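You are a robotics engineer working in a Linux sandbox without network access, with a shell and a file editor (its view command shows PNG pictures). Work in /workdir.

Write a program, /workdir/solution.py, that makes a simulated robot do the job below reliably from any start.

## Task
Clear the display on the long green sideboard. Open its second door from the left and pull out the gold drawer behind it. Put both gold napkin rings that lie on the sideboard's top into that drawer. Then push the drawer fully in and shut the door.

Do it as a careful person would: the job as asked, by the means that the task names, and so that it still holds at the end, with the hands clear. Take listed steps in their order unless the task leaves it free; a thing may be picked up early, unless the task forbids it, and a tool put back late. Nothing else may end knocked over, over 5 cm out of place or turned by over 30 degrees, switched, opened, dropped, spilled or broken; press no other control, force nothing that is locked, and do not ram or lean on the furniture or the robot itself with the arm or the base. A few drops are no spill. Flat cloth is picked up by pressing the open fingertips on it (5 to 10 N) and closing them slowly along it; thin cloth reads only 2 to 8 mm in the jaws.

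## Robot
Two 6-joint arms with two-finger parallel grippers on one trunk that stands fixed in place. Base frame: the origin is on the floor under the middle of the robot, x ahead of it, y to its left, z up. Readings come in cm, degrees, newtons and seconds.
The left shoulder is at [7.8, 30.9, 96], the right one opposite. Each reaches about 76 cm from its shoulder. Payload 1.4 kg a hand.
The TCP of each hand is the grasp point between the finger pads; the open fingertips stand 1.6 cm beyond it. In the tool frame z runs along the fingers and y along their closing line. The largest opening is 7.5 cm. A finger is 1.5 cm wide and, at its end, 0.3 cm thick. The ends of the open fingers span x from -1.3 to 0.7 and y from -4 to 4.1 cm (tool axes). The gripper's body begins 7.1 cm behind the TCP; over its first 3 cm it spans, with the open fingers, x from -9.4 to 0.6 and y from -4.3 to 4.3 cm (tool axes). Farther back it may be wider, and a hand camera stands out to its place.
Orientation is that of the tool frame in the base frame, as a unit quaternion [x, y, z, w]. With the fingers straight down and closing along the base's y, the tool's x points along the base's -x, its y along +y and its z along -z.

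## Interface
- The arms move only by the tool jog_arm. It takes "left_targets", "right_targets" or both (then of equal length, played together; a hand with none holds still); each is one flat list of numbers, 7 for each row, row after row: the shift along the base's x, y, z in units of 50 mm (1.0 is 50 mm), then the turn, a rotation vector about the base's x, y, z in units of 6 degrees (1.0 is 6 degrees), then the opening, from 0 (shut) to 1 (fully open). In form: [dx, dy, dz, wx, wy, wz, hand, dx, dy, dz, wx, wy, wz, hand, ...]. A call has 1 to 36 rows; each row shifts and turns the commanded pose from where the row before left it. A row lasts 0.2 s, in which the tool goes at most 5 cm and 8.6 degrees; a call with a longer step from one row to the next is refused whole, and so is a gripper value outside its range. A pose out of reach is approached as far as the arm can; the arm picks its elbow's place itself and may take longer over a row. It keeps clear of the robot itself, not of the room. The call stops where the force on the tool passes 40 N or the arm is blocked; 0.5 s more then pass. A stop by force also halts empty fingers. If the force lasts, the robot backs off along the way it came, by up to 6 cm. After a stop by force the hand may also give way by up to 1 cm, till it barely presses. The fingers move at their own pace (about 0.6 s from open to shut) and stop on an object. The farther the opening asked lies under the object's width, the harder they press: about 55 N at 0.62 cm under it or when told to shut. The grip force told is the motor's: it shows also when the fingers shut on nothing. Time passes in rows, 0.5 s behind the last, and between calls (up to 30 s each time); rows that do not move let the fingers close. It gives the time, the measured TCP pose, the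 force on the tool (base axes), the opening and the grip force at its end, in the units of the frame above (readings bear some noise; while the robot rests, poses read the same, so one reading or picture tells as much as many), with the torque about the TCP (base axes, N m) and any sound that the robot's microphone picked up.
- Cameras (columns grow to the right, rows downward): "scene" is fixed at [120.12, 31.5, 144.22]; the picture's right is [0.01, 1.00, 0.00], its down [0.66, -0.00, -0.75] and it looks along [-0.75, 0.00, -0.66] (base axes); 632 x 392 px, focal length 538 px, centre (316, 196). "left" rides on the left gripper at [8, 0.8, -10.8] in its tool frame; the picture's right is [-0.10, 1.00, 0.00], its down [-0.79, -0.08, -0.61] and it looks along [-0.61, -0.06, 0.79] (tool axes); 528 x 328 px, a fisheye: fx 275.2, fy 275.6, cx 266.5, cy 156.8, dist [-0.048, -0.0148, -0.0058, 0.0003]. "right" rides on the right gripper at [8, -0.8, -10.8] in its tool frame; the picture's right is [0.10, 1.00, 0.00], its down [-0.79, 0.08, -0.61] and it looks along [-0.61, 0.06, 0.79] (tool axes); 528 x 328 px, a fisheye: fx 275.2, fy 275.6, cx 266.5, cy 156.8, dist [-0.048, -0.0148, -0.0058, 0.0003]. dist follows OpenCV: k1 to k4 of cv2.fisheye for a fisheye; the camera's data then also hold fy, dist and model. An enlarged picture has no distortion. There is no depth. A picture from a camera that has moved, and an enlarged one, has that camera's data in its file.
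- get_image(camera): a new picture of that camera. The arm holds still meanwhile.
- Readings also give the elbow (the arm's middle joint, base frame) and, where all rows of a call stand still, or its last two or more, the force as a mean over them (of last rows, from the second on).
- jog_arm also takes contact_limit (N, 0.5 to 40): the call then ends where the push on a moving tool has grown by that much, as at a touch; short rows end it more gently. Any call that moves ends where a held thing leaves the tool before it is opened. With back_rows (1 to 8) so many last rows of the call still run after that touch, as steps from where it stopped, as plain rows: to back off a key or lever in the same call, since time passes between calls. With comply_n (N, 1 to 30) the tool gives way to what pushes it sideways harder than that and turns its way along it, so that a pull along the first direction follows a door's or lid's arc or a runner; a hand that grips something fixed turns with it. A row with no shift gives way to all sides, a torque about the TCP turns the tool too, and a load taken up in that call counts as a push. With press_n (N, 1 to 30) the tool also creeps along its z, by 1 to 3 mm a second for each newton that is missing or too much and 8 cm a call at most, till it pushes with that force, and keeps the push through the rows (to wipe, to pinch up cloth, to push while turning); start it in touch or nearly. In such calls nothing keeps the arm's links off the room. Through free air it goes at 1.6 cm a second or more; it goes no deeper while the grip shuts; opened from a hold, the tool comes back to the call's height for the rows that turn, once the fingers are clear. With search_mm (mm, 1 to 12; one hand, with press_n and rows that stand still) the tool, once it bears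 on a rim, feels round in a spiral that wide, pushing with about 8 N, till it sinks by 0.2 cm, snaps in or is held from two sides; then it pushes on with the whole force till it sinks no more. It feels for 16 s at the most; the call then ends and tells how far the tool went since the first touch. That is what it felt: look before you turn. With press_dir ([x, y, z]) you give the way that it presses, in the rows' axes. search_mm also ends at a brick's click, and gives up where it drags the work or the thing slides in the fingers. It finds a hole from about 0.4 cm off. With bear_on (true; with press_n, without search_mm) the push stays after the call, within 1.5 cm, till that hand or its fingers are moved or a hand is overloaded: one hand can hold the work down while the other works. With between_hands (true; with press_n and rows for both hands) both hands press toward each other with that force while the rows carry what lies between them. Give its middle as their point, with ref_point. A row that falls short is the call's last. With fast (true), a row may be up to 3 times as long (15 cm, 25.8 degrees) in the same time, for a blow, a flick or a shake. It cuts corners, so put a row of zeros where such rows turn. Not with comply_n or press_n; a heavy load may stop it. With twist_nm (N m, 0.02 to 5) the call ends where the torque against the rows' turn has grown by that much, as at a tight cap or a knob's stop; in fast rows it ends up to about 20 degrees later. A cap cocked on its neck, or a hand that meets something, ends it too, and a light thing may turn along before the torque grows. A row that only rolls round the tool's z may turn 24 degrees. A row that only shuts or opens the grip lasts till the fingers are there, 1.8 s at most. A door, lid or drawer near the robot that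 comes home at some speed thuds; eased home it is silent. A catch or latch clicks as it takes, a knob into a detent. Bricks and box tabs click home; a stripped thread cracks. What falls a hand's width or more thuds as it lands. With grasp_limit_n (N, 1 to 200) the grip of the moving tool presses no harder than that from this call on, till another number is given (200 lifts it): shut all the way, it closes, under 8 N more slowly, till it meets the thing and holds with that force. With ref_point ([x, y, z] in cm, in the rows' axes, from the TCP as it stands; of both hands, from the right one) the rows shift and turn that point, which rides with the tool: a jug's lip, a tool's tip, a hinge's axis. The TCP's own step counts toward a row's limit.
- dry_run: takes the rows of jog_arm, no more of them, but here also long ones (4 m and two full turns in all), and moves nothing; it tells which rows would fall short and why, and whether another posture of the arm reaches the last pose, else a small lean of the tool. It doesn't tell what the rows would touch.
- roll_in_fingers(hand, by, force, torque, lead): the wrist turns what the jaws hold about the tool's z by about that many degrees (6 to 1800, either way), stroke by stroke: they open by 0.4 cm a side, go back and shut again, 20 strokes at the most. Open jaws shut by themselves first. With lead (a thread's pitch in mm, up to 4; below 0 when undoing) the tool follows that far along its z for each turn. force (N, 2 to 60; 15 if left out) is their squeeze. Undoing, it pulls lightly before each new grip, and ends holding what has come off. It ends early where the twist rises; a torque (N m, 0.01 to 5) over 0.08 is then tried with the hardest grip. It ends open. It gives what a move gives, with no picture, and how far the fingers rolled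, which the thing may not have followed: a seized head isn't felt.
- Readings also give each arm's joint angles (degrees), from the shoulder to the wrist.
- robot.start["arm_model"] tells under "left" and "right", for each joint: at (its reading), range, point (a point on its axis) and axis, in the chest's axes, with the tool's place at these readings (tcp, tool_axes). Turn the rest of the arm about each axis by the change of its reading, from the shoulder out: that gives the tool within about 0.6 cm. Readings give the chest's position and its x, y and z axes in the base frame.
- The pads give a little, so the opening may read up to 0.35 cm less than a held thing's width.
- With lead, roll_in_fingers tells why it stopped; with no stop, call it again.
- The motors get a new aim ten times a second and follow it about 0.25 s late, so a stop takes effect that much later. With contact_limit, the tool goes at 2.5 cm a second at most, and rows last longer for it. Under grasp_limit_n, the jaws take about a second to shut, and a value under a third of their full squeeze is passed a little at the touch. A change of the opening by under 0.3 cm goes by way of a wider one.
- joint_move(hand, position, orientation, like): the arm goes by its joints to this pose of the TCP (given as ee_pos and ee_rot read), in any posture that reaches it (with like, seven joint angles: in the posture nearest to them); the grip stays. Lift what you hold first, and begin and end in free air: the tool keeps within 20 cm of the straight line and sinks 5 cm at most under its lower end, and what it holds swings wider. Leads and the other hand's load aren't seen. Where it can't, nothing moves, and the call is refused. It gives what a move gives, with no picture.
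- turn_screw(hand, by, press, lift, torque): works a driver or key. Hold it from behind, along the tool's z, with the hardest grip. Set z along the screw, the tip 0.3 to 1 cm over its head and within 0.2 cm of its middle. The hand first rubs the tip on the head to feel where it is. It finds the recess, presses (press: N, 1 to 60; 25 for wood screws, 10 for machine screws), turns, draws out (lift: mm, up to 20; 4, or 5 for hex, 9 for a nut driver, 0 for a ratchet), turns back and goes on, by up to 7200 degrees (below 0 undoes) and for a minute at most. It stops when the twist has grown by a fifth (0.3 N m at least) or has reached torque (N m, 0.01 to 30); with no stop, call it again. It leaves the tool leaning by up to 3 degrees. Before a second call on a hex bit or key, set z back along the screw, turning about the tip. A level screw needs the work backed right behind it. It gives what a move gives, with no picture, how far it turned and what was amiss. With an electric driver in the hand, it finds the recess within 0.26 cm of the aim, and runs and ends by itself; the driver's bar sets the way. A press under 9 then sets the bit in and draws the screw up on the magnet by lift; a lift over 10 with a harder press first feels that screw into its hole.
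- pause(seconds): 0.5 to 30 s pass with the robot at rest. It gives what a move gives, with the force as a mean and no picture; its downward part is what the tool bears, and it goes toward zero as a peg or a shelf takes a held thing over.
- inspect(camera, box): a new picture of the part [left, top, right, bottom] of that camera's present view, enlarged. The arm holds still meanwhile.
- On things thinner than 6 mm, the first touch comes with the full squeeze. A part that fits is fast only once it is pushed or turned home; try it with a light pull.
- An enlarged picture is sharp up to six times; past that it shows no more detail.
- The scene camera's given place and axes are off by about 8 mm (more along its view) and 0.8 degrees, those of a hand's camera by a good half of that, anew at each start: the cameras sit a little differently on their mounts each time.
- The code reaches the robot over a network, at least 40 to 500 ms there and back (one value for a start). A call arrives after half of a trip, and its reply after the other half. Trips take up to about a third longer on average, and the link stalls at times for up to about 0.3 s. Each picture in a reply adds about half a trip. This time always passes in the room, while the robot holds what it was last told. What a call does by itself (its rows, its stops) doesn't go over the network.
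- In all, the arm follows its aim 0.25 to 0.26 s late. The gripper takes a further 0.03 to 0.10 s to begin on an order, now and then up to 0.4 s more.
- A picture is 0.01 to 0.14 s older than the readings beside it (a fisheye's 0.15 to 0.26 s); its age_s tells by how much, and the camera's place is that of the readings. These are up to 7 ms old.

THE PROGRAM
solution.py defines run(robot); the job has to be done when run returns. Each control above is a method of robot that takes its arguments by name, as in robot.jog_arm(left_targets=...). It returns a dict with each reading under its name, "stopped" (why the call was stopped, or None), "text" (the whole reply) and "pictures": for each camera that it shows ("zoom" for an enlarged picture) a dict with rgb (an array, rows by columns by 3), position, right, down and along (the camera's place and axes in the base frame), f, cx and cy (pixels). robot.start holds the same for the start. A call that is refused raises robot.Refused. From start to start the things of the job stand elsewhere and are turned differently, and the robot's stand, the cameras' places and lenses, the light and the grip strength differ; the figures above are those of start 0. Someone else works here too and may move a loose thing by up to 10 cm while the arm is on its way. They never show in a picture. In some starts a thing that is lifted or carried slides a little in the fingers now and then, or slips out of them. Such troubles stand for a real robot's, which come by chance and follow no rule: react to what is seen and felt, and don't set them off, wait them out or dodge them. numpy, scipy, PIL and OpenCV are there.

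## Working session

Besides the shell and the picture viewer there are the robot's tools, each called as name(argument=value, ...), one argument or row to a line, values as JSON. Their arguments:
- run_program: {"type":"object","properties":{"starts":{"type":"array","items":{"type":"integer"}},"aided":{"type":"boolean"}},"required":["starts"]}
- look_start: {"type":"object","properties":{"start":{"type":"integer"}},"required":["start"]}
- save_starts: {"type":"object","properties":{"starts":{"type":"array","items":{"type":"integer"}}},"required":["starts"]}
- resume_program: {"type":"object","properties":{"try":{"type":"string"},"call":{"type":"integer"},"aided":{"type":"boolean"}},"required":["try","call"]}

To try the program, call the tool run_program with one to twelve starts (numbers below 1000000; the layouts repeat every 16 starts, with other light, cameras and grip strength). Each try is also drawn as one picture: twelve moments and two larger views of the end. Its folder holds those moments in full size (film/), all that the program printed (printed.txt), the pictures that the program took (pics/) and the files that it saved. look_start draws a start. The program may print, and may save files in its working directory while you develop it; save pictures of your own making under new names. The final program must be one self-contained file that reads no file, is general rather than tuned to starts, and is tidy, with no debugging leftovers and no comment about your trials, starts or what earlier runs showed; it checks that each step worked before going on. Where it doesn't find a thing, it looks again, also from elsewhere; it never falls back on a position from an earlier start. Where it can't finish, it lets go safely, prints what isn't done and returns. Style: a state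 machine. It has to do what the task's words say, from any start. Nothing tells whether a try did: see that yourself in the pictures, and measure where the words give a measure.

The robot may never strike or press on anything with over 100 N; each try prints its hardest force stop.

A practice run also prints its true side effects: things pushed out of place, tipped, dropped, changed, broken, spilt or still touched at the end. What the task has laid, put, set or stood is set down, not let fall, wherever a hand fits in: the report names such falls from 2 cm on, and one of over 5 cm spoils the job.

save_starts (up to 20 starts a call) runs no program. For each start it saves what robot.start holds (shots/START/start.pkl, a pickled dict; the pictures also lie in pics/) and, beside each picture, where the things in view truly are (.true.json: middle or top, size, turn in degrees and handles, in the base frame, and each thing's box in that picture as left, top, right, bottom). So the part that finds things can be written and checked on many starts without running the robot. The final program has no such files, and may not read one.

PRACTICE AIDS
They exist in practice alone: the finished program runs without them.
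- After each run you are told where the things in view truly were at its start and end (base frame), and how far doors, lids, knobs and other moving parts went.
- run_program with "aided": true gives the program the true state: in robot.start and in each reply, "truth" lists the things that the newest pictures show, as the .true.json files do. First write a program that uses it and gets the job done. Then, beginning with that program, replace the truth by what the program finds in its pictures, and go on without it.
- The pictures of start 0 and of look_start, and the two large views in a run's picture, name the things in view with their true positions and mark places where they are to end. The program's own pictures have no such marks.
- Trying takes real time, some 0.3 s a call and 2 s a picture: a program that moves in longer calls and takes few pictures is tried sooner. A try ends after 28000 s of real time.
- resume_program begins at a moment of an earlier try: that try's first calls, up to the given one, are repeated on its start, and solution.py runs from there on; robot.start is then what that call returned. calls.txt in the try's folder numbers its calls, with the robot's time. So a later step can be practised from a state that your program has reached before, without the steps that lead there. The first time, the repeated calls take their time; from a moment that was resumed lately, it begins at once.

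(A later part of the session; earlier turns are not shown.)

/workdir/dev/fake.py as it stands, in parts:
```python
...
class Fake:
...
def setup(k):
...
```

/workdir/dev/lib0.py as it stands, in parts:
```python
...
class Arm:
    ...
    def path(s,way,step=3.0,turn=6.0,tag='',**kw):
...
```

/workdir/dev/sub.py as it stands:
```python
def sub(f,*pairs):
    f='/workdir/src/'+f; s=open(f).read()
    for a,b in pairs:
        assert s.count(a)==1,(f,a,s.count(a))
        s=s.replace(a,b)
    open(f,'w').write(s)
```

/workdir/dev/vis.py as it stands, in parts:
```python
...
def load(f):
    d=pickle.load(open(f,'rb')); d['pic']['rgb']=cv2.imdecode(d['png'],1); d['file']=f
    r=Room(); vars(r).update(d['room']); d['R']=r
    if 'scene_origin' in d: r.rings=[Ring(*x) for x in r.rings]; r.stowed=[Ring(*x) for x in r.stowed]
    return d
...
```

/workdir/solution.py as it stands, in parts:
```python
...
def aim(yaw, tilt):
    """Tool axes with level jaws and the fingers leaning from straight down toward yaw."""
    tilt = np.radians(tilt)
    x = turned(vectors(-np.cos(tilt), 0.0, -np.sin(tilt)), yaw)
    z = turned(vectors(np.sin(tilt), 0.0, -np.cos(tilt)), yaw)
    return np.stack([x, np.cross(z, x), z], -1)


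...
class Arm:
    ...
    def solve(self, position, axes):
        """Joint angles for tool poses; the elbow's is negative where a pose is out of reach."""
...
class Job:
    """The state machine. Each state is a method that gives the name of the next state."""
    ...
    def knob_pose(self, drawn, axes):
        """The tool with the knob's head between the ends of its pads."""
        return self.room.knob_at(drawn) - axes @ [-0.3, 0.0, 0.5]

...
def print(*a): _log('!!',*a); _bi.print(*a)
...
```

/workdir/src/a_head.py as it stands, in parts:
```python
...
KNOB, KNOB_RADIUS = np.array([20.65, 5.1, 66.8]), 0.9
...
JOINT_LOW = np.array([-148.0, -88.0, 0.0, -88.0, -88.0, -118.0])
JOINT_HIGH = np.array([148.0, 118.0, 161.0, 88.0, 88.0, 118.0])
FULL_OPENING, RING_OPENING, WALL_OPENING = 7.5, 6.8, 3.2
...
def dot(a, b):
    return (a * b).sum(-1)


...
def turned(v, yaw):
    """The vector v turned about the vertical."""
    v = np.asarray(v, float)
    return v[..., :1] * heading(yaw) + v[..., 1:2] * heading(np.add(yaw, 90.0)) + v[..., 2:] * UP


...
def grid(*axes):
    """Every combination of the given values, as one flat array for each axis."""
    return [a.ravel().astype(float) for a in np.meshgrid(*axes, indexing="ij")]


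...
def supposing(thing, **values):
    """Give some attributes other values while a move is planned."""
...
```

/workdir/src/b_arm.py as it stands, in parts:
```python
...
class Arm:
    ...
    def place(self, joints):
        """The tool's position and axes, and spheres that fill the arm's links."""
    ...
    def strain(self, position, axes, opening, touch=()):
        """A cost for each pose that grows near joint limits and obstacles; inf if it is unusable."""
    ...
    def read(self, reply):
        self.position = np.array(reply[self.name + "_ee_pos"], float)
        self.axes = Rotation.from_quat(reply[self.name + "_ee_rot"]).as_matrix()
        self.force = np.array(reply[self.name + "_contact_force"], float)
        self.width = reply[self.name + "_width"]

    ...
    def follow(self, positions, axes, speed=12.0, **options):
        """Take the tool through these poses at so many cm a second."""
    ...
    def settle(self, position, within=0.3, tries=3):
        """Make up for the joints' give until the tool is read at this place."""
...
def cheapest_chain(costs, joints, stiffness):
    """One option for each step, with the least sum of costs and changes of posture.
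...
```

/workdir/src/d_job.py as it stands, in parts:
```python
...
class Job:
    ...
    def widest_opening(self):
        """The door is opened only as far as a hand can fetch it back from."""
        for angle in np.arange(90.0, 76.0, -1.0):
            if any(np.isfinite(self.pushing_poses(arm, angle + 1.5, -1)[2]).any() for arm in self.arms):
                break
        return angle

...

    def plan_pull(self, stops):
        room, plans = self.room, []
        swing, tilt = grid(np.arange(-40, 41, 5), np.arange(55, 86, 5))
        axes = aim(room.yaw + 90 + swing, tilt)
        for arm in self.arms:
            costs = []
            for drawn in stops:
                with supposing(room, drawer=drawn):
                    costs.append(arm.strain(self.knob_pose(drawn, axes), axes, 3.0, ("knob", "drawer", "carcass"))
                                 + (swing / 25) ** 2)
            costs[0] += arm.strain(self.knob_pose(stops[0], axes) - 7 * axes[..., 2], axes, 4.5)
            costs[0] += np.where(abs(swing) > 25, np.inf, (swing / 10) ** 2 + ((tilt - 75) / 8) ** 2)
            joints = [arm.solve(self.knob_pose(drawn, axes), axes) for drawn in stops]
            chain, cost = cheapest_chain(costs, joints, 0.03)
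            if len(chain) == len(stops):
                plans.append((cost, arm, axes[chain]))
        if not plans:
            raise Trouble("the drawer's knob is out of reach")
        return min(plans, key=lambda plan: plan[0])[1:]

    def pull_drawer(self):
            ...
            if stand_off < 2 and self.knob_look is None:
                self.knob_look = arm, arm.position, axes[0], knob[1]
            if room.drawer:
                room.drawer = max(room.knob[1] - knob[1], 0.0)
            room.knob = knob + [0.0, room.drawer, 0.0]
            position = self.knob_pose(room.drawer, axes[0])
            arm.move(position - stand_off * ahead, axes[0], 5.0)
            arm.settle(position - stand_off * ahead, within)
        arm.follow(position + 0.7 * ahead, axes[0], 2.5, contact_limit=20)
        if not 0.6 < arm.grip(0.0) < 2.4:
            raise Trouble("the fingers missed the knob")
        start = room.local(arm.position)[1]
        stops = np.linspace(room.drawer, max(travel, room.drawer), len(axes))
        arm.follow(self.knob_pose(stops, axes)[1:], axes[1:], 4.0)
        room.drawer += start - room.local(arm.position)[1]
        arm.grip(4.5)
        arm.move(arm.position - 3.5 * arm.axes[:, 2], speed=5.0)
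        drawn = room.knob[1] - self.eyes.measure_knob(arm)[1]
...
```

```bash
cd /workdir && cat dev/mk.sh dev/resume.py dev/chk.sh dev/part.sh dev/w_log.py dev/sub.py; ls runs | tail -20
```

```text
#!/bin/bash
cd /workdir
case $1 in
 dev) cat src/a_head.py src/b_arm.py src/c_view.py src/c_eyes.py src/d_job.py dev/w_log.py $2 > solution.py;;
 final) cat src/a_head.py src/b_arm.py src/c_view.py src/c_eyes.py src/d_job.py > solution.py;;
esac
python3 -c "import ast;ast.parse(open('solution.py').read())"
# resume.py run call body.py : builds solution.py that restores the room of that moment and runs the body
import sys,glob,pickle,os,subprocess,numpy as np
r,n,body=sys.argv[1],int(sys.argv[2]),sys.argv[3]
f=[f for f in sorted(glob.glob(f'/workdir/runs/{r}/v*.pkl')) if int(os.path.basename(f)[1:4])<=n][-1]
d=pickle.load(open(f,'rb'))
s=f'''
from numpy import array
def run(robot):
    global _J
    _J=J=Job(_Spy(robot)); room=J.room; vars(room).update({d['room']!r})
    room.rings=[Ring(*x) for x in room.rings]; room.stowed=[Ring(*x) for x in room.stowed]
    J.eyes.scene_origin={d['scene_origin']!r}
    L,R=J.arms
    for a in J.arms: a.parked=bool(np.abs(a.joints-a.home).max()<8)
    try:
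'''+''.join('        '+l for l in open(body))+'''
    except Exception: print(_tb.format_exc()[-900:])
'''
open('/tmp/extra.py','w').write(s); subprocess.run(['/workdir/dev/mk.sh','dev','/tmp/extra.py'])
#!/bin/bash
# anomalies, state counts and last true ring heights
for r in "$@"; do echo "#### $r  $(grep '^== ' $r/log.txt | awk '{c[$2]++} END{for(k in c) if(c[k]>(k~/ring|check_door_open|pull_drawer/?(k=="find_rings"?3:2):1)) printf "%s:%d ",k,c[k]}') $(grep 'TRUE' $r/log.txt | tail -1 | sed -E 's/.*TRUE//; s/[()]//g; s/ +/ /g')"
grep -E "^!!|\['" $r/log.txt | grep -v "job is done" | sed -E "s/  +/ /g; s/\[ /[/g; s/ \]/]/g; s/stopped in row [0-9]+ \((left|right) hand\): //; s/the force on the tool //" | cut -c1-150; done
#!/bin/bash
# part.sh run from to : compact log lines between call numbers
awk -v a=$2 -v b=$3 '{ if (match($0,/#[0-9]+/)) n=substr($0,RSTART+1,RLENGTH-1)+0; if (n>=a && n<=b && $1!="end") print }' runs/$1/log.txt | sed -E "s/\(\(\[/[/g; s/\]\), 'flat'\)/]/g; s/\(\[/[/g; s/\]\)/]/g; s/  +/ /g; s/\[ /[/g; s/ ,/,/g; s/ \]/]/g; s/([0-9]\.[0-9]{2})[0-9]+/\1/g; s/\[0. 0. 1.\]//; s/orn \[.*TRUE/T/" | cut -c1-${4:-150}

# ======== dev wrapper: logging
import pickle as _pk, time as _tm, traceback as _tb, builtins as _bi, copy as _cp
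np.set_printoptions(precision=2, suppress=True, linewidth=200)
_LOG=[]
def _log(*a):
    with open('log.txt','a') as f: f.write(' '.join(map(str,a)).replace('array','').replace('np.float64','').replace('np.float32','')+'\n')
def print(*a): _log('!!',*a); _bi.print(*a)
def _plain(room):
    d=dict(vars(room)); d['rings']=[tuple(r) for r in room.rings]; d['stowed']=[tuple(r) for r in room.stowed]; return _cp.deepcopy(d)
class _Spy:
    def __init__(s,r): s._r=r; s.start=r.start; s.Refused=getattr(r,'Refused',Exception); s.truth={}; s.last=r.start; s.n=0; s.label=''; s.take(r.start)
    def take(s,o):
        if 'left_ee_pos' in o: s.last=o
        for n in {t['name'] for t in o.get('truth',[]) or []}: s.truth[n]=[t for t in o['truth'] if t['name']==n]
    def __getattr__(s,k):
        f=getattr(s._r,k)
        def g(**kw):
            o=f(**kw); s.n+=1; s.take(o)
            if k=='jog_arm':
                a='left' if 'left_targets' in kw else 'right'
                ex=[l for l in o['text'].split('\n') if l and not l.startswith(('left_','right_','time','chest','left joints','right joints','stops so far'))]
                s.pending=(o,a,len(kw[a+'_targets'])//7,ex)
            if k in('get_image','inspect'):
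                for c,p in o['pictures'].items():
                    d={kk:v for kk,v in p.items() if kk!='rgb'}
                    _pk.dump(dict(pic=d,png=cv2.imencode('.png',p['rgb'])[1],cam=kw['camera'],label=s.label,truth=o.get('truth'),alltruth=dict(s.truth),state={kk:v for kk,v in s.last.items() if kk not in('pictures','truth','text')},
                        room=_plain(_J.room),scene_origin=_J.eyes.scene_origin),open(f'v{s.n:03d}_{s.label}.pkl','wb'))
            return o
        return g
_send=Arm.send
def _send2(s,rows,**kw):
    st=_send(s,rows,**kw); o,a,n,ex=s.robot.pending; r=s.room
    loc=(lambda p:r.local(p)) if r.origin is not None else (lambda p:p)
    _log(f"  #{s.robot.n} {o['time']:.0f}s {a[0]} n={len(rows)}",loc(s.position).round(1),'lag',turned(s.position-s.command,-r.yaw).round(1),'F',turned(s.force,-r.yaw).round(0),'w',s.width,'t%.0f'%np.degrees(np.arccos(-s.axes[2,2])),'e%.0f'%s.joints[2],[e[:330 if ("reach" in e or "passed" in e) else 60] for e in ex] or '')
    return st
Arm.send=_send2
def _true(s):
    tr=s.robot.truth; return [tr[n][0]['now'] for n in('second sideboard door','coaster drawer') if n in tr]
def _wrap(cls,name):
    f=getattr(cls,name)
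    def g(s,*a,**k):
        t=_tm.process_time()
        if cls is Job: _log('==',name,f'#{s.robot.n}'); s.robot.label=name
        out='raised'
        try: out=f(s,*a,**k); return out
        finally:
            R=s.room
            if cls is Job: _log('   end',name,f'cpu {_tm.process_time()-t:.1f}','door %.1f drawer %.1f'%(R.door,R.drawer),'true',_true(s))
            elif name=='survey' and out!='raised':
                _log(f' -- survey #{s.robot.n}',[[(R.local(r.centre).round(1),'flat' if r.axis[2]>.5 else 'SIDE %.0f'%(np.degrees(np.arctan2(r.axis[1],r.axis[0]))-R.yaw)) for r in l] for l in out],'orn',[R.local(o)[:2].round() for o in R.ornaments],'co',[R.local(o)[:2].round() for o in R.coasters],'TRUE',[R.local(np.array(t['centre'])).round(1) for t in s.robot.truth.get('napkin ring',[])])
            elif name=='measure_ring' and isinstance(out,Ring): _log(f' -- ring #{s.robot.n}',R.local(out.centre).round(1),out.axis.round(1),'orn',[R.local(o)[:2].round() for o in R.ornaments],'TRUE',[R.local(np.array(t['centre'])).round(1) for t in s.robot.truth.get('napkin ring',[])])
            else: _log(f' -- {name} #{s.robot.n}',out,_true(s) if name=='door_angle' else (R.origin,R.yaw) if name in('find_front','measure_pulls') else '')
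    setattr(cls,name,g)
for _n in Job.STATES: _wrap(Job,_n)
for _n in 'find_front measure_pulls door_angle measure_knob survey measure_ring'.split(): _wrap(Eyes,_n)
def run(robot):
    global _J
    _J=Job(_Spy(robot))
    try: _J.run()
    except Exception: print(_tb.format_exc()[-900:])
def sub(f,*pairs):
    f='/workdir/src/'+f; s=open(f).read()
    for a,b in pairs:
        assert s.count(a)==1,(f,a,s.count(a))
        s=s.replace(a,b)
    open(f,'w').write(s)
013_start29
013_start3
013_start30
013_start31
014_start27
015_start18
016_start18
017_start28
018_start28
019_start24
019_start3
019_start32
019_start34
019_start39
019_start42
019_start43
019_start7
020_start27
020_start42
021_start42
```

```bash
cd /workdir && grep -n "pull_drawer" runs/020_start42/log.txt | head; dev/part.sh 020_start42 30 62 220; echo; dev/part.sh 019_start42 30 62 220; ls runs | grep -E "start(10|26|42)$"
```

```text
43:== pull_drawer #38
56:   end pull_drawer cpu 1.1 door 90.7 drawer 0.0 true [89.6, -0.0]
57:!! pull_drawer: the fingers missed the knob
59:== pull_drawer #54
60:   end pull_drawer cpu 0.1 door 90.7 drawer 0.0 true [89.6, -0.0]
61:!! pull_drawer: the drawer's knob is out of reach
62:== pull_drawer #54
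63:   end pull_drawer cpu 0.1 door 90.7 drawer 0.0 true [89.6, -0.0]
64:!! pull_drawer: the drawer's knob is out of reach
65:== pull_drawer #54
 #30 60s l n=25 [11.9 -20.1 71.6] lag [-0.2 -0.1 -0.5] F [2. 6. -4.] w 0.0 t15 e78 
 #31 64s l n=17 [20.5 -29.9 72.5] lag [-0.3 -0.1 -0.3] F [2. 3. -3.] w 0.0 t15 e85 
 #32 69s l n=20 [34.1 -31.8 73.2] lag [-0.1 -0.1 0.3] F [-1. -1. -0.] w 0.0 t25 e65 
 #33 73s l n=16 [40.3 -33.6 72.8] lag [-0.2 -0.2 0.5] F [-0. -1. 1.] w 0.0 t35 e61 
 #34 77s l n=16 [43.6 -38.4 72.7] lag [0. 0.4 0.6] F [-6. -2. 1.] w 0.0 t35 e57 
 #35 80s l n=8 [40.8 -38.4 78.5] lag [-0.2 -0.1 -0.8] F [4. 1. -1.] w 0.0 t34 e65 
== check_door_open #35
 #36 86s l n=27 [37.2 -44.6 93.3] lag [0.1 -0.2 -0.8] F [-5. -1. -4.] w 7.47 t19 e37 
 -- door_angle #38 91.32 [89.6, 0.0]
== pull_drawer #38
 #39 93s l n=18 [-14. -38.9 97.1] lag [-0.2 0.1 0.2] F [-1. 2. 1.] w 7.47 t3 e101 
 #41 106s r n=52 [21.5 -2.1 68.4] lag [0.2 0.2 0.6] F [3. -5. 5.] w 4.5 t81 e66 
 -- measure_knob #43 [20.74 5.37 64.75] 
 #44 110s r n=5 [20.8 1.5 65.9] lag [-0.3 0.1 0.7] F [2. -4. 4.] w 4.5 t81 e46 
 #45 111s r n=1 [21. 1.3 65.2] lag [-0.3 -0. 0.7] F [0. -2. 3.] w 4.5 t80 e46 
 -- measure_knob #47 [20.69 5.79 64.75] 
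 #48 115s r n=3 [20.8 4.2 65.2] lag [-0.3 0.3 1.1] F [2. -6. 7.] w 4.5 t81 e29 
 #49 116s r n=1 [20.9 3.9 64.3] lag [-0.2 0.1 0.7] F [4. -6. 4.] w 4.5 t80 e29 
 #50 117s r n=1 [20.9 3.9 64.3] lag [-0.1 -0. 0.2] F [1. -4. 3.] w 4.5 t80 e28 
 #51 118s r n=1 [20.9 3.9 64.2] lag [-0.1 -0.2 -0.2] F [-0. 1. -3.] w 4.5 t80 e29 
 #52 120s r n=4 [20.8 5.4 64.2] lag [-0.3 -0.2 -0.1] F [-4. 6. -4.] w 4.5 t80 e14 
 #53 122s r n=3 [21. 5.1 63.6] lag [-0. -0.5 -0.8] F [2. -3. 0.] w 0.0 t79 e16 
!! pull_drawer: the fingers missed the knob
 #54 124s r n=7 [22.5 -2.7 63.] lag [0.9 -1. -1.9] F [1. -1. -2.] w 0.0 t77 e60 
== pull_drawer #54
!! pull_drawer: the drawer's knob is out of reach
== pull_drawer #54
!! pull_drawer: the drawer's knob is out of reach
== pull_drawer #54
!! pull_drawer: the drawer's knob is out of reach
== pull_drawer #54
!! pull_drawer: the drawer's knob is out of reach
== pull_drawer #54
!! pull_drawer: the drawer's knob is out of reach
 #56 135s r n=44 [65.4 -46.8 96.8] lag [0.1 -0. -0.1] F [3. 3. 2.] w 0.0 t2 e102 
!! Not done: pull out the drawer; put both rings into the drawer; push the drawer in; shut the door

 #30 70s l n=16 [40.2 -33.8 72.9] lag [-0.3 -0.2 0.4] F [-8. -5. 3.] w 0.0 t35 e62 
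 #31 74s l n=16 [43.3 -38.7 72.6] lag [-0.2 0.4 0.5] F [-4. -1. 3.] w 0.0 t35 e58 
 #32 76s l n=8 [40.7 -38.8 78.7] lag [0. -0.1 -0.6] F [6. 1. -2.] w 0.0 t35 e67 
== check_door_open #32
 #33 82s l n=21 [37. -44.2 95.] lag [-0.2 0.2 0.9] F [-7. -2. -1.] w 7.47 t21 e38 
 -- door_angle #35 91.02 [89.3, 0.0]
== pull_drawer #35
 #36 88s l n=18 [-13.5 -38.8 96.9] lag [0.2 0.2 -0.] F [1. 4. 1.] w 7.47 t3 e102 
 #38 101s r n=52 [21.8 -2. 68.3] lag [0.5 0.3 0.5] F [-1. 1. 0.] w 4.5 t81 e66 
 -- measure_knob #40 [20.77 5.5 64.71] 
 #41 105s r n=5 [20.8 1.7 65.9] lag [-0.3 0.2 0.8] F [3. -5. 5.] w 4.5 t81 e45 
 #42 106s r n=1 [21. 1.5 64.9] lag [-0.3 0.1 0.5] F [3. -5. 5.] w 4.5 t80 e44 
 -- measure_knob #44 [20.67 5.89 64.74] 
 #45 110s r n=3 [20.6 4.5 65.2] lag [-0.5 0.4 1.2] F [1. -1. 3.] w 4.5 t81 e27 
 #46 111s r n=1 [20.7 4.2 64.7] lag [-0.5 0.5 1.1] F [-2. 4. 0.] w 4.5 t81 e27 
 #47 113s r n=4 [21.4 4.2 61.2] lag [0. 0. 0.] F [-5. 6. -9.] w 4.5 t77 e9 ['stopped in row 4 (right hand): the force on the tool passed ']
 #48 115s r n=3 [20.2 5.8 65.1] lag [-1.2 1.6 4.] F [-2. 2. -0.] w 1.71 t82 e10 
 #49 122s r n=31 [20.9 -17.2 66.4] lag [0.2 1.5 1.6] F [0. 6. -8.] w 1.61 t57 e93 
 #50 124s r n=3 [20.6 -17.6 66.3] lag [-0.1 1.1 1.5] F [-2. 4. -6.] w 4.5 t57 e94 
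 #51 126s r n=4 [20.1 -19.4 70.3] lag [-0.5 1.1 2.1] F [-3. 4. -6.] w 4.5 t57 e100 
 -- measure_knob #53 [21.31 -15.96 65.79] 
 #54 130s r n=7 [19.9 -18.7 79.9] lag [-0.2 0.7 1.6] F [2. -1. -3.] w 4.5 t57 e100 
== pull_drawer #54
 #55 132s r n=6 [20.1 -11.9 83.6] lag [-0.6 1.5 3.2] F [4. -6. -0.] w 7.5 t23 e35 
 -- survey #57 [[[16.8, 10.9, 74.4]], []] T [[17.5, 9.7, 77.2], [-7.7, 14.9, 77.2]]
== find_rings #57
 -- survey #59 [[[16.7, 11.2, 74.3]], []] T [[17.5, 9.7, 77.2], [-7.7, 14.9, 77.2]]
== pick_ring #59
 #60 142s r n=20 [65.1 -45.5 99.6] lag [-0.2 1.3 2.6] F [2. 5. 2.] w 7.5 t5 e97 
 #61 147s l n=17 [14.6 5.7 85.2] lag [0.1 0.1 0.3] F [-1. -4. 2.] w 6.76 t72 e59 
010_start26
011_start26
012_start26
019_start42
020_start42
021_start42
```

```bash
cd /workdir && cat runs/021_start42/log.txt | cut -c1-260 | head -70; cat /tmp/extra.py | tail -30
```

```text
 -- measure_knob #2 [20.6   5.92 64.7 ] 
   knob in tool [-0.83  0.22  1.95] joints [30.6, 103.7, 0.0, 42.3, -45.0, 115.5, 4.9] mine [ 30.59 103.62  28.65 -45.04 -25.62   4.87] tq [0.04, -0.03, -0.06]
  #3 122s r n=2 [20.6  4.5 64.9] lag [-0.3  0.2  0.8] F [ 2. -6.  5.] w 4.5 t81 e25 
 -- measure_knob #5 [20.67  5.87 64.69] 
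   knob in tool [ 0.01 -0.15  1.33] joints [30.5, 104.5, 0.0, 38.8, -42.9, 115.4, 4.9] mine [ 30.52 104.42  25.26 -43.03 -25.4    4.9 ] tq [0.07, -0.02, -0.05]
  #6 125s r n=2 [20.4  5.4 65.5] lag [-0.5  0.5  1.4] F [ 0. -1.  3.] w 4.5 t81 e19 
 -- measure_knob #8 [20.66  6.17 64.83] 
   knob in tool [ 0.55 -0.33  0.83] joints [30.3, 106.7, 0.0, 32.9, -39.7, 115.2, 4.9] mine [ 30.27 106.74  19.03 -39.79 -25.18   4.88] tq [0.03, 0.02, -0.05]
  #9 128s r n=2 [20.7  5.4 64.2] lag [-0.2  0.1  0.3] F [-4.  5. -3.] w 4.5 t80 e13 
 -- measure_knob #11 [20.39  6.44 64.59] 
   knob in tool [-0.85  0.23  1.06] joints [30.1, 110.4, 0.0, 27.1, -35.8, 115.0, 4.8] mine [ 30.05 110.28  13.41 -35.71 -24.96   4.88] tq [-0.02, 0.09, -0.06]
  #12 132s r n=2 [20.9  5.1 62.9] lag [ 0.  -0.5 -1. ] F [-1. -0. -1.] w 4.5 t78 e6 
 -- measure_knob #14 [20.04  6.59 63.96] 
   knob in tool [-2.47  0.91  1.51] joints [30.0, 115.6, 0.0, 19.8, -31.8, 115.0, 4.8] mine [ 30.01 115.32   6.36 -31.85 -25.     4.92] tq [-0.04, 0.12, -0.05]
  #15 136s r n=2 [20.2  6.7 66.5] lag [0. 0. 0.] F [ 1. -2.  4.] w 4.5 t83 e4 ['right hand out of reach, approached as far as the arm can: row 2 (row 2: joint 2 at its end (1 is at the shoulder); short by 0.4 cm and 0.0 degrees)']
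 -- measure_knob #17 [20.04  6.39 67.94] 
   knob in tool [-2.89  0.48 -0.19] joints [29.8, 114.7, 0.0, 16.4, -31.0, 114.8, 4.8] mine [ 29.82 116.03  -0.1  -29.61 -24.88   4.82] tq [0.08, -0.06, -0.03]
  #18 139s r n=8 [20.5  6.3 65.3] lag [0. 0. 0.] F [-0. -1.  4.] w 4.5 t81 e-0 ['right hand out of reach, approached as far as the arm can: row 3 (row 3: joint 2 at its end (1 is at the shoulder); short by 0.4 cm and 0.0 degrees)']
 -- measure_knob #20 [21.05  5.02 65.22] 
   knob in tool [-2.03 -0.05 -0.78] joints [29.8, 116.5, 0.0, 15.2, -28.8, 114.8, 4.7] mine [ 29.81 116.51   1.37 -28.7  -24.93   4.68] tq [0.03, -0.07, -0.07]
  #21 143s r n=3 [21.1  5.3 62.9] lag [ 0.6 -0.9 -2.4] F [ 2. -5.  2.] w 0.0 t78 e1 

from numpy import array
def run(robot):
    global _J
    _J=J=Job(_Spy(robot)); room=J.room; vars(room).update({'origin': array([63.86811962, 19.51665654,  0.        ]), 'yaw': np.float64(269.88888888888886), 'door': np.float64(90.6647639218981), 'drawer': 0.0, 'knob': array([20.74097249,  5.37424587, 64.74588567]), 'rings': [(array([78.54046187, 26.64734006, 77.25      ]), array([0., 0., 1.])), (array([73.18642858,  1.29123884, 77.25      ]), array([0., 0., 1.]))], 'stowed': [], 'ornaments': [array([86.79150655, 29.14853484, 78.5       ])], 'coasters': []})
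    room.rings=[Ring(*x) for x in room.rings]; room.stowed=[Ring(*x) for x in room.stowed]
    J.eyes.scene_origin=array([65.55148621, 19.99169987,  0.        ])
    L,R=J.arms
    for a in J.arms: a.parked=bool(np.abs(a.joints-a.home).max()<8)
    try:
        J.robot.label='knob'
        arm=R; arm.opening=4.5; axes=arm.axes.copy(); ahead=axes[:,2]
        room.knob=np.array([20.69,5.79,64.75])
        p0=arm.position.copy()
        Arm.within_reach=lambda s,p,a:p
        def rep():
            k=J.eyes.measure_knob(arm); o=J.robot.last
            _log('   knob in tool',arm.axes.T@(room.point(k)-arm.position),'joints',o['right_joint angles'],'mine',arm.joints,'tq',o['right_torque'])
        rep()
        for d in (0.5,1.0,1.4,1.8,2.2,2.6):
            arm.follow(p0+d*ahead,axes,2.0)
            try: rep()
            except Trouble as e: _log(e)
        arm.grip(0.0); J.eyes.view('right'); J.eyes.view('scene')

    except Exception: print(_tb.format_exc()[-900:])
```

```bash
cd /workdir && dev/mk.sh final && cat > /tmp/t.py <<'E'
import sys,pickle; sys.path.insert(0,'/workdir')
from solution import *
np.set_printoptions(precision=0,suppress=True,linewidth=200)
class Rb: start=pickle.load(open('/workdir/shots/42/start.pkl','rb'))
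J=Job(Rb); room=J.room; room.origin=np.array([63.86811962, 19.51665654,0]); room.yaw=269.89; room.door=90; room.knob=np.array([20.69,5.85,64.75])
sw=np.arange(-35,36,5); ti=np.arange(55,96,5)
for arm in J.arms:
    print(arm.name,'   ',sw)
    for t in ti:
        ax=aim(room.yaw+90+sw,t+0*sw); j=arm.solve(J.knob_pose(0,ax),ax)
        print(t,'e',j[:,2],'sh',j[:,1].max().round())
E
python3 /tmp/t.py; grep -h -A14 "== pull_drawer" runs/01[39]_*/log.txt | grep -B1 "w 1\.[0-9]* " | grep -v "^--" | awk '{print $NF=="" ? $(NF-1) : $NF}' | grep "^e" | tr '\n' ' '
```

```text
left     [-35 -30 -25 -20 -15 -10  -5   0   5  10  15  20  25  30  35]
55 e [-12. -11. -11. -11. -13. -15. -19. -23. -29. -35. -43. -52. -62. -74. -87.] sh 105.0
60 e [ -5.  -4.  -3.  -4.  -6.  -8. -12. -16. -22. -28. -36. -45. -56. -68. -82.] sh 107.0
65 e [  6.  11.  12.  10.  -0.  -3.  -6. -11. -17. -23. -31. -40. -51. -63. -78.] sh 109.0
70 e [ 16.  18.  19.  18.  14.   4.  -3.  -8. -14. -20. -28. -37. -47. -59. -74.] sh 111.0
75 e [ 18.  20.  21.  19.  16.   9.  -2.  -7. -13. -20. -27. -36. -46. -57. -71.] sh 114.0
80 e [ 16.  18.  19.  18.  14.   2.  -4.  -9. -14. -21. -29. -37. -47. -57. -69.] sh 116.0
85 e [  6.  11.  12.  10.  -0.  -3.  -7. -12. -18. -25. -33. -42. -51. -61. -72.] sh 119.0
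90 e [ -5.  -3.  -3.  -4.  -6.  -9. -13. -18. -25. -32. -40. -50. -60. -70. -82.] sh 121.0
95 e [ -12.  -11.  -10.  -11.  -13.  -17.  -21.  -27.  -33.  -41.  -50.  -61.  -72.  -86. -101.] sh 124.0
right     [-35 -30 -25 -20 -15 -10  -5   0   5  10  15  20  25  30  35]
55 e [-74. -61. -50. -41. -32. -25. -19. -14. -10.  -7.  -5.  -3.  -3.  -4.  -5.] sh 105.0
60 e [-69. -56. -44. -34. -26. -18. -12.  -7.  -3.   4.  13.  16.  17.  15.  12.] sh 107.0
65 e [-65. -51. -39. -29. -21. -14.  -7.  -2.  12.  19.  23.  24.  25.  24.  22.] sh 109.0
70 e [-61. -47. -36. -26. -18. -11.  -4.   7.  18.  24.  27.  28.  29.  28.  26.] sh 111.0
75 e [-58. -45. -35. -25. -17. -10.  -4.  10.  20.  25.  28.  30.  30.  29.  27.] sh 113.0
80 e [-57. -46. -36. -27. -19. -12.  -5.   2.  17.  23.  26.  28.  29.  28.  26.] sh 116.0
85 e [-60. -50. -40. -31. -23. -16.  -9.  -4.   8.  17.  22.  24.  24.  24.  21.] sh 119.0
90 e [-70. -59. -49. -39. -30. -23. -16. -10.  -5.  -1.  10.  14.  15.  14.   9.] sh 122.0
95 e [-88. -74. -61. -50. -40. -32. -24. -18. -13.  -9.  -6.  -4.  -4.  -5.  -6.] sh 124.0
e55 e55 e77 e63 e63 e88 e71 e71 e100 e71 e71 e104 e66 e65 e98 e56 e56 e83 e44 e43 e65 e59 e58 e94 e59 e59 e81 e70 e70 e101 e67 e126 e50 e49 e78 e48 e48 e76 e64 e63 e87 e10 e93 e70 e70 e103 e61 e61 e85 
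```

```bash
cd /workdir && for r in 019_start34 019_start42; do grep -n "== push_drawer" runs/$r/log.txt; awk '/== push_drawer/{p=1} /== shut_door/{p=0} p' runs/$r/log.txt | sed -E 's/  +/ /g' | cut -c1-200; done; awk '/== pull_drawer/{p=1} /== find_rings/{p=0} p' runs/019_start34/log.txt | sed -E 's/  +/ /g' | cut -c1-200
```

```text
116:== push_drawer #103
== push_drawer #103
 #104 210s l n=12 [-14.1 -3.6 96.9] lag [-0. -0. -0.1] F [0. 2. 3.] w 7.51 t3 e102 
 #105 218s r n=34 [ 31.1 -24.4 70.1] lag [0.4 0.2 0.3] F [2. 0. 3.] w 0.0 t55 e128 
 #106 220s r n=5 [ 30.8 -21.5 67.2] lag [0.2 0. 0.4] F [-0. -2. 3.] w 0.0 t55 e119 
 #107 227s r n=33 [30.8 0.5 66.3] lag [ 0.1 -0.5 -0.1] F [-1. -8. 5.] w 0.0 t64 e60 
 #108 233s r n=27 [30.9 4.5 65.9] lag [ 0.2 -0.3 -0.4] F [-1. -9. 6.] w 0.0 t73 e45 
 #109 234s r n=8 [30.9 4.7 65.9] lag [0. 0. 0.] F [ 1. 3. -2.] w 0.0 t74 e44 ['stopped in row 4 (right hand): the force on the tool changed']
 #110 236s r n=6 [30.6 -1.8 64.8] lag [-0.3 -0.4 -1.1] F [ 1. 5. -6.] w 0.0 t72 e69 
 end push_drawer cpu 0.6 door 89.9 drawer 0.1 true [85.4, 0.18]
== check_drawer_in #110
 #112 246s r n=43 [ 37. -64.6 97. ] lag [ 0.1 -0.1 0. ] F [ 3. -0. 2.] w 0.0 t2 e101 
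 #113 253s l n=28 [23.7 -4.7 67.5] lag [0. 0. 0.] F [-7. -0. 4.] w 4.51 t70 e7 ["left hand out of reach, approached as far as the arm can: row 27 (row 27: the arm can't take that pose from this postur
 #114 255s l n=6 [22.4 0.6 66. ] lag [-0.6 0.1 -1. ] F [10. -3. -8.] w 4.51 t80 e34 
 #115 256s l n=1 [22.5 0.6 66.6] lag [-0.9 0.2 -1.4] F [-0. -0. -2.] w 4.51 t80 e32 
 #116 257s l n=1 [23.3 0.6 67.8] lag [-0.5 0.2 -0.6] F [-9. 2. 3.] w 4.51 t80 e30 
 #117 258s l n=1 [23.4 0.7 67.6] lag [-0. 0.3 -0.1] F [ 4. -1. -1.] w 4.51 t80 e30 
 -- measure_knob #119 [22.47 5.23 66.08] 
 #120 261s l n=3 [23.4 -1.6 68.4] lag [0. 0. 0.] F [-5. 1. 4.] w 4.51 t80 e4 ["left hand out of reach, approached as far as the arm can: row 3 (row 3: the arm can't take that pose from this posture; s
 end check_drawer_in cpu 0.5 door 89.9 drawer 0.0 true [85.4, 0.18]
116:== push_drawer #102
== push_drawer #102
 #103 225s l n=14 [-13.4 -38.6 96.7] lag [ 0.4 0.5 -0.2] F [1. 5. 2.] w 7.5 t2 e102 
 #104 232s r n=29 [ 30.5 -22.8 72.6] lag [-0.1 1.4 2.8] F [ 3. -2. 5.] w 0.0 t58 e127 
 #105 234s r n=5 [ 30.3 -20. 69.4] lag [-0.4 1.1 2.6] F [-1. -2. 4.] w 0.0 t57 e119 
 #106 236s r n=3 [ 30.7 -20.9 67.1] lag [-0.3 1.2 2.7] F [ 0. -0. 4.] w 0.0 t57 e118 
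 #107 243s r n=32 [30. 0.5 66.4] lag [-1. 0.4 2.3] F [ 2. -7. 4.] w 0.0 t67 e67 
 #108 249s r n=27 [29.9 4.5 65.9] lag [-1.1 0.7 2. ] F [ 0. -7. 4.] w 0.0 t76 e52 
 #109 252s r n=8 [29.9 5.4 65.9] lag [-1.1 0.6 2. ] F [ 2. -9. 5.] w 0.0 t76 e48 
 #110 254s r n=6 [29.9 6. 65.9] lag [-1.1 0.4 2. ] F [ 3. -13. 7.] w 0.0 t76 e45 
 #111 256s r n=6 [29.7 6.3 65.9] lag [0. 0. 0.] F [ 0. -3. 2.] w 0.0 t76 e43 ['stopped in row 5 (right hand): the force on the tool changed']
 #112 258s r n=6 [30.3 -0.2 64.8] lag [ 0.6 -0.5 -1.1] F [-2. 5. -6.] w 0.0 t75 e68 
 end push_drawer cpu 0.3 door 90.5 drawer 0.0 true [89.3, -0.0]
== check_drawer_in #112
 #113 262s r n=12 [21.4 -1.2 65.2] lag [ 0.1 0.3 -0.3] F [-0. -2. 2.] w 4.46 t80 e56 
 #114 263s r n=4 [21. 1.6 65.4] lag [-0. 0.1 0.4] F [ 3. -5. 5.] w 4.46 t80 e45 
 #115 264s r n=1 [21. 1.6 65.1] lag [-0. 0.2 0.5] F [ 1. -3. 5.] w 4.46 t80 e44 
 -- measure_knob #117 [20.66 5.88 64.76] 
 #118 268s r n=3 [21.9 -1.8 64.1] lag [ 0.6 -0.2 -1. ] F [-3. 4. -6.] w 4.46 t79 e57 
 end check_drawer_in cpu 0.5 door 90.5 drawer 0.0 true [89.3, -0.0]
== pull_drawer #37
 #38 92s r n=7 [ 37.2 -64.6 96.9] lag [ 0.3 -0.1 -0. ] F [ 4. -1. 3.] w 7.51 t2 e102 
 #39 98s l n=27 [21.4 -2.6 68.3] lag [ 0.1 -0.3 0.5] F [ 3. -3. -1.] w 4.54 t79 e32 
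 -- measure_knob #41 [22.14 4.45 65.92] 
 #42 102s l n=4 [22.6 -0. 66.4] lag [ 0.2 -0.5 0.1] F [ 1. -1. 0.] w 4.54 t79 e35 
 #43 103s l n=1 [21.8 0.4 65.4] lag [-0.5 -0.6 -0.8] F [ 6. -3. -6.] w 4.54 t79 e38 
 #44 104s l n=1 [22.1 0.5 65.9] lag [-0.8 -0.6 -1.2] F [-1. 0. -2.] w 4.54 t79 e37 
 #45 104s l n=1 [22.9 0.5 67. ] lag [-0.3 -0.5 -0.4] F [-4. 1. 2.] w 4.54 t79 e34 
 -- measure_knob #47 [22.52 5.1 66.08] 
 #48 108s l n=3 [23. 3.5 66.6] lag [-0.4 -0.4 -0.6] F [ 5. -2. -3.] w 4.54 t80 e43 
 #49 109s l n=1 [22.7 3.4 66.3] lag [-0.4 -0.4 -0.4] F [ 5. -2. -3.] w 4.54 t80 e44 
 #50 110s l n=4 [22.5 5.3 65.9] lag [-0.4 -0.4 -0.5] F [ 6. -1. -4.] w 4.54 t80 e48 
 #51 112s l n=3 [22.7 5.2 65.9] lag [-0.2 -0.4 -0.5] F [ 4. -0. -0.] w 1.76 t80 e48 
 #52 119s l n=31 [ 22.6 -18.2 66.1] lag [-0.1 0.8 -0.5] F [ 5. 3. -1.] w 1.65 t65 e76 
 #53 120s l n=3 [ 22.2 -19. 66.2] lag [-0.5 -0. -0.5] F [ 2. -0. -3.] w 4.56 t65 e76 
 #54 122s l n=4 [ 20.9 -21.6 67.7] lag [-0.3 -0.1 -0.6] F [ 3. -1. -4.] w 4.56 t64 e76 
 -- measure_knob #56 [ 22.91 -17.26 66.15] 
 #57 126s l n=6 [ 21.2 -21.5 75.8] lag [-0.2 -0.4 -0.5] F [ 3. -2. -4.] w 4.56 t64 e81 
 end pull_drawer cpu 1.1 door 89.9 drawer 23.4 true [85.4, 22.54]
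== pull_drawer #57
 #58 132s l n=26 [20.8 -8. 82.5] lag [ 0.1 -0.1 0.7] F [-4. -1. 1.] w 7.51 t1 e48 
 -- survey #60 [[(([-9.1, 8.2, 76.2]), 'flat')], []] orn [([-5., 24.])] co [([38., -6.]), ([ 7., -6.])] TRUE [([10.2, 15.1, 77.2]), ([-8.6, 8.6, 77.2])]
 end pull_drawer cpu 0.6 door 89.9 drawer 23.4 true [85.4, 22.54]
```

```bash
cd /workdir && cat > /tmp/e.py <<'E'
exec(open('/workdir/dev/sub.py').read())
sub('a_head.py',("JOINT_HIGH = np.array([148.0, 118.0,","JOINT_HIGH = np.array([148.0, 116.0,"))
sub('d_job.py',
('''    def plan_pull(self, stops):
        room, plans = self.room, []
        swing, tilt = grid(np.arange(-40, 41, 5), np.arange(55, 86, 5))
        axes = aim(room.yaw + 90 + swing, tilt)
        for arm in self.arms:
            costs = []
            for drawn in stops:
                with supposing(room, drawer=drawn):
                    costs.append(arm.strain(self.knob_pose(drawn, axes), axes, 3.0, ("knob", "drawer", "carcass"))
                                 + (swing / 25) ** 2)
            costs[0] += arm.strain(self.knob_pose(stops[0], axes) - 7 * axes[..., 2], axes, 4.5)
            costs[0] += np.where(abs(swing) > 25, np.inf, (swing / 10) ** 2 + ((tilt - 75) / 8) ** 2)
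            joints = [arm.solve(self.knob_pose(drawn, axes), axes) for drawn in stops]
            chain, cost = cheapest_chain(costs, joints, 0.03)
''','''    def plan_pull(self, stops):
        """The arm and its tool's axes at each stop, with some reach to spare should the knob lie a little off."""
        room, plans = self.room, []
        swing, tilt = grid(np.arange(-40, 41, 5), np.arange(55, 86, 5))
        axes = aim(room.yaw + 90 + swing, tilt)
        doubts = turned([(0.0, 1.0, -2.0), (-2.0, 0.0, 0.0), (2.0, 0.0, 0.0)], room.yaw)[:, None]
        for arm in self.arms:
            costs, poses = [], []
            for drawn in stops:
                with supposing(room, drawer=drawn, knob=KNOB):
                    poses.append(self.knob_pose(drawn, axes))
                    costs.append(arm.strain(poses[-1], axes, 3.0, ("knob", "drawer", "carcass")) + (swing / 25) ** 2)
            stand_off = poses[0] - 7 * axes[..., 2]
            elbow = arm.solve(np.concatenate([poses[0] + doubts, stand_off + doubts]), axes)[..., 2].min(0)
            costs[0] += arm.strain(stand_off, axes, 4.5) + np.minimum(np.maximum(35 - elbow, 0) ** 2 / 12, 60)
            costs[0] += np.where(abs(swing) > 25, np.inf, (swing / 10) ** 2 + ((tilt - 75) / 8) ** 2)
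            chain, cost = cheapest_chain(costs, [arm.solve(pose, axes) for pose in poses], 0.03)
'''),
('''        arm.follow(position + 0.7 * ahead, axes[0], 2.5, contact_limit=20)
''','''        arm.opening = 3.6
        arm.follow(position + 0.7 * ahead, axes[0], 2.5, contact_limit=20)
        arm.settle(position + dot(arm.position - position, ahead) * ahead, 0.6, 2)
'''))
E
python3 /tmp/e.py; dev/mk.sh final; cat dev/fake.py | head -70
```

```text
# kinematic dry run of the planners with a perfect fake robot
import pickle,json,sys,time,numpy as np
src=''.join(open(f).read() for f in ['src/a_head.py','src/b_arm.py','src/c_view.py','src/c_eyes.py','src/d_job.py']); exec(src)
np.set_printoptions(precision=1, suppress=True, linewidth=200)
class Fake:
    Refused=RuntimeError
    def __init__(s,st): s.start=st; s.s={k:v for k,v in st.items()}; s.state=''; s.log=[]
    def jog_arm(s,**kw):
        a='left' if 'left_targets' in kw else 'right'; rows=np.reshape(kw[a+'_targets'],(-1,7)); arm=J.arms[a=='right']
        p=np.array(s.s[a+'_ee_pos']);R=Rotation.from_quat(s.s[a+'_ee_rot']); Q=[]
        for r in rows:
            assert np.linalg.norm(r[:3])<=1 and np.linalg.norm(r[3:6])<=8.6/6
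            p=p+5*r[:3];R=Rotation.from_rotvec(np.radians(6*r[3:6]))*R; Q.append(arm.solve(p,R.as_matrix()))
        Q=np.array(Q); m=np.minimum(Q-JOINT_LOW,JOINT_HIGH-Q).min(0)
        if (m<[1,1,3,1,1,1]).any(): print('     !! margin',s.state,a,m)
        w=rows[-1,6]*7.5
        if w==0: w={'pull_door_ajar':3.4,'pull_drawer':1.7,'pick_ring':4.3,'stow_ring':4.3}.get(s.state,0)
        s.s[a+'_ee_pos']=p;s.s[a+'_ee_rot']=R.as_quat();s.s[a+'_width']=w; s.log.append((a,Q[-1],R.as_matrix()))
        return dict(s.s,stopped=None,text='')
Real=Eyes
class Eyes(Real):
    def view(s,c): return None
    def find_front(s,c): s.room.origin=ORG*[1,1,0]+np.r_[RNG.normal(size=2)*NOISE,0]; s.room.yaw=YAW+RNG.normal()*NOISE; s.room.ornaments=list(ORN); return True
    def measure_pulls(s,arm): return np.zeros(3)
    def measure_ring(s,arm,ring): return ring
    def door_angle(s,v): return s.room.door
    def measure_knob(s,arm): return KNOB-[0,s.room.drawer if s.robot.state!='check_drawer_in' else 0,0]
    def survey(s,v):
        if s.robot.state=='check_ring':
            k=np.argmin([np.linalg.norm(r.centre-J.picked) for r in RINGS]); RINGS[k]=Ring(s.room.stowed[-1].centre,UP)
        s.room.coasters=[s.room.point([u,17.8-s.room.drawer,64.4]) for u in (4.8,36.6)] if s.room.drawer>5 else []
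        return [r for r in RINGS if r.centre[2]>75],[r for r in RINGS if r.centre[2]<75]
Job.press_home=staticmethod(lambda arm,position,axes,push: arm.follow(position,axes))
def wrap(n):
    f=getattr(Job,n)
    def g(s):
        s.robot.state=n; t=time.time(); s.robot.log=[]
        if n=='stow_ring': s.picked=s.busy.position
        try: return f(s)
        finally:
            L=s.robot.log
            if L and VERB and n!='find_sideboard': print(f'  {n:16s}',L[-1][0],f'{time.time()-t:.1f}s door {s.room.door:.0f} drawer {s.room.drawer:.0f} tilts',[int(np.degrees(np.arctan2(-l[2][2,0],-l[2][2,2]))) for l in L][-7:],'elbow min %.0f'%min(l[1][2] for l in L))
    setattr(Job,n,g)
for n in Job.STATES: wrap(n)
import os
VERB=int(os.environ.get('V',0)); NOISE=float(os.environ.get('N',0)); RNG=np.random.default_rng(int(os.environ.get('S',0)))
def setup(k):
    global ORG,YAW,RINGS,ORN
    st=pickle.load(open(f'shots/{k}/start.pkl','rb')); T={}
    for c in ['scene','left','right']:
        for t in json.load(open(f'shots/{k}/pics/000_{c}.true.json'))['things']: T[(t['name'],tuple(t['centre']))]=t
    d=[t for t in T.values() if 'second' in t['name']][0]; ORG=np.array(d['handles'][0]); YAW=float(np.round(np.degrees(np.arctan2(*(np.array(d['pivot'])-ORG)[[1,0]]))/45)*45)
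    RINGS=[Ring(np.array(t['centre']),UP) for t in T.values() if 'ring' in t['name']]; ORN=[np.array(t['centre']) for t in T.values() if 'obel' in t['name']]
    if k%16==10: ORN=[ORG*[1,1,0]+turned([-10,23,78.],YAW)]
    return st
if __name__=='__main__':
  for k in map(int,sys.argv[1:]):
    st=setup(k); print('start',k,end=' '); J=Job(Fake(st)); J.run()
```

```bash
cd /workdir && cat > /tmp/t.py <<'E'
import sys; sys.argv=['x']; __name__='x'
exec(open('/workdir/dev/fake.py').read())
for k in range(16):
    st=setup(k); J=Job(Fake(st)); room=J.room; room.origin=ORG*[1,1,0]; room.yaw=YAW; room.door=J.widest_opening()
    for a in J.arms: a.position,a.axes=a.place(a.home)[:2]
    travel = np.clip(4.5 + 2.0 * np.tan(np.radians(min(room.door, 88.0))), 19.0, 24.0)
    stops=np.linspace(0,travel,7); arm,axes=J.plan_pull(stops)
    p=J.knob_pose(0,axes[0]); z=axes[0][:,2]
    sw=lambda a:(np.degrees(np.arctan2(a[1,2],a[0,2]))-room.yaw-90+180)%360-180
    print(k,'door',room.door,arm.name,'swing',[int(round(sw(a))) for a in axes],'tilt',[int(round(np.degrees(np.arccos(-a[2,2])))) for a in axes],'j',arm.solve(p,axes[0]).round(),arm.solve(p-7*z,axes[0]).round())
E
python3 /tmp/t.py
```

```text
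0 door 82.0 left swing [-15, -15, -15, -15, -15, -20, -25] tilt [85, 85, 85, 85, 85, 85, 85] j [ 22.  93.  56. -64.  53.  -7.] [ 15.  87.  71. -71.  60.  -9.]
1 door 90.0 left swing [0, 0, 0, 0, -5, -10, -15] tilt [80, 80, 80, 80, 80, 80, 80] j [ -9.  85.  68. -60.  53. -13.] [-16.  78.  82. -64.  60. -17.]
2 door 90.0 left swing [0, -5, -10, -15, -20, -25, -30] tilt [80, 75, 70, 65, 65, 65, 65] j [-36.  83.  60. -19.  76. -47.] [-44.  83.  48.  28.  80. -84.]
3 door 90.0 right swing [0, 0, 0, 0, 0, 0, 0] tilt [80, 75, 70, 65, 60, 55, 55] j [ 32.  86.  69. -68.  13.  -2.] [ 30.  79.  91. -83.  15.  -3.]
4 door 90.0 right swing [0, 0, 0, 0, 0, 0, 0] tilt [80, 75, 70, 65, 60, 55, 55] j [ 32.  86.  69. -68.  13.  -2.] [ 30.  79.  91. -83.  15.  -3.]
5 door 90.0 left swing [0, 0, 0, 0, -5, -10, -15] tilt [80, 80, 80, 80, 80, 80, 80] j [ -9.  85.  68. -60.  53. -13.] [-16.  78.  82. -64.  60. -17.]
6 door 90.0 left swing [-10, -10, -10, -15, -20, -25, -30] tilt [85, 85, 85, 85, 85, 85, 85] j [-24.  91.  59. -65.  58.  -8.] [-31.  86.  72. -70.  66. -11.]
7 door 90.0 left swing [-10, -10, -10, -15, -20, -25, -30] tilt [85, 85, 85, 85, 85, 85, 85] j [-24.  91.  59. -65.  58.  -8.] [-31.  86.  72. -70.  66. -11.]
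8 door 90.0 left swing [-5, -5, -5, -10, -15, -20, -25] tilt [80, 80, 80, 80, 80, 80, 80] j [-16.  85.  67. -58.  55. -15.] [-24.  78.  80. -61.  62. -19.]
9 door 90.0 left swing [-5, -10, -15, -20, -25, -30, -35] tilt [80, 75, 70, 65, 65, 65, 65] j [  4.  77.  78. -31.  76. -47.] [ -5.  76.  67.  22.  80. -89.]
10 door 90.0 right swing [20, 15, 15, 15, 15, 15, 15] tilt [85, 80, 75, 70, 65, 60, 55] j [ 26. 101.  34. -54.  -6.   1.] [ 27.  89.  67. -74.  -7.   1.]
11 door 90.0 left swing [0, 0, 0, -5, -10, -15, -20] tilt [80, 80, 80, 80, 80, 80, 80] j [-14.  82.  77. -64.  58. -16.] [-22.  76.  89. -64.  65. -22.]
12 door 90.0 left swing [-5, -5, -5, -10, -15, -20, -25] tilt [80, 80, 80, 80, 80, 80, 80] j [-16.  85.  67. -58.  55. -15.] [-24.  78.  80. -61.  62. -19.]
13 door 90.0 left swing [-10, -10, -10, -15, -20, -25, -30] tilt [85, 85, 85, 85, 85, 85, 85] j [-24.  91.  59. -65.  58.  -8.] [-31.  86.  72. -70.  66. -11.]
14 door 90.0 left swing [-5, -5, -5, -10, -15, -20, -25] tilt [80, 80, 80, 80, 80, 80, 80] j [-16.  85.  67. -58.  55. -15.] [-24.  78.  80. -61.  62. -19.]
15 door 90.0 left swing [0, -5, -10, -15, -20, -25, -30] tilt [80, 75, 70, 65, 65, 65, 65] j [-36.  83.  60. -19.  76. -47.] [-44.  83.  48.  28.  80. -84.]
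```

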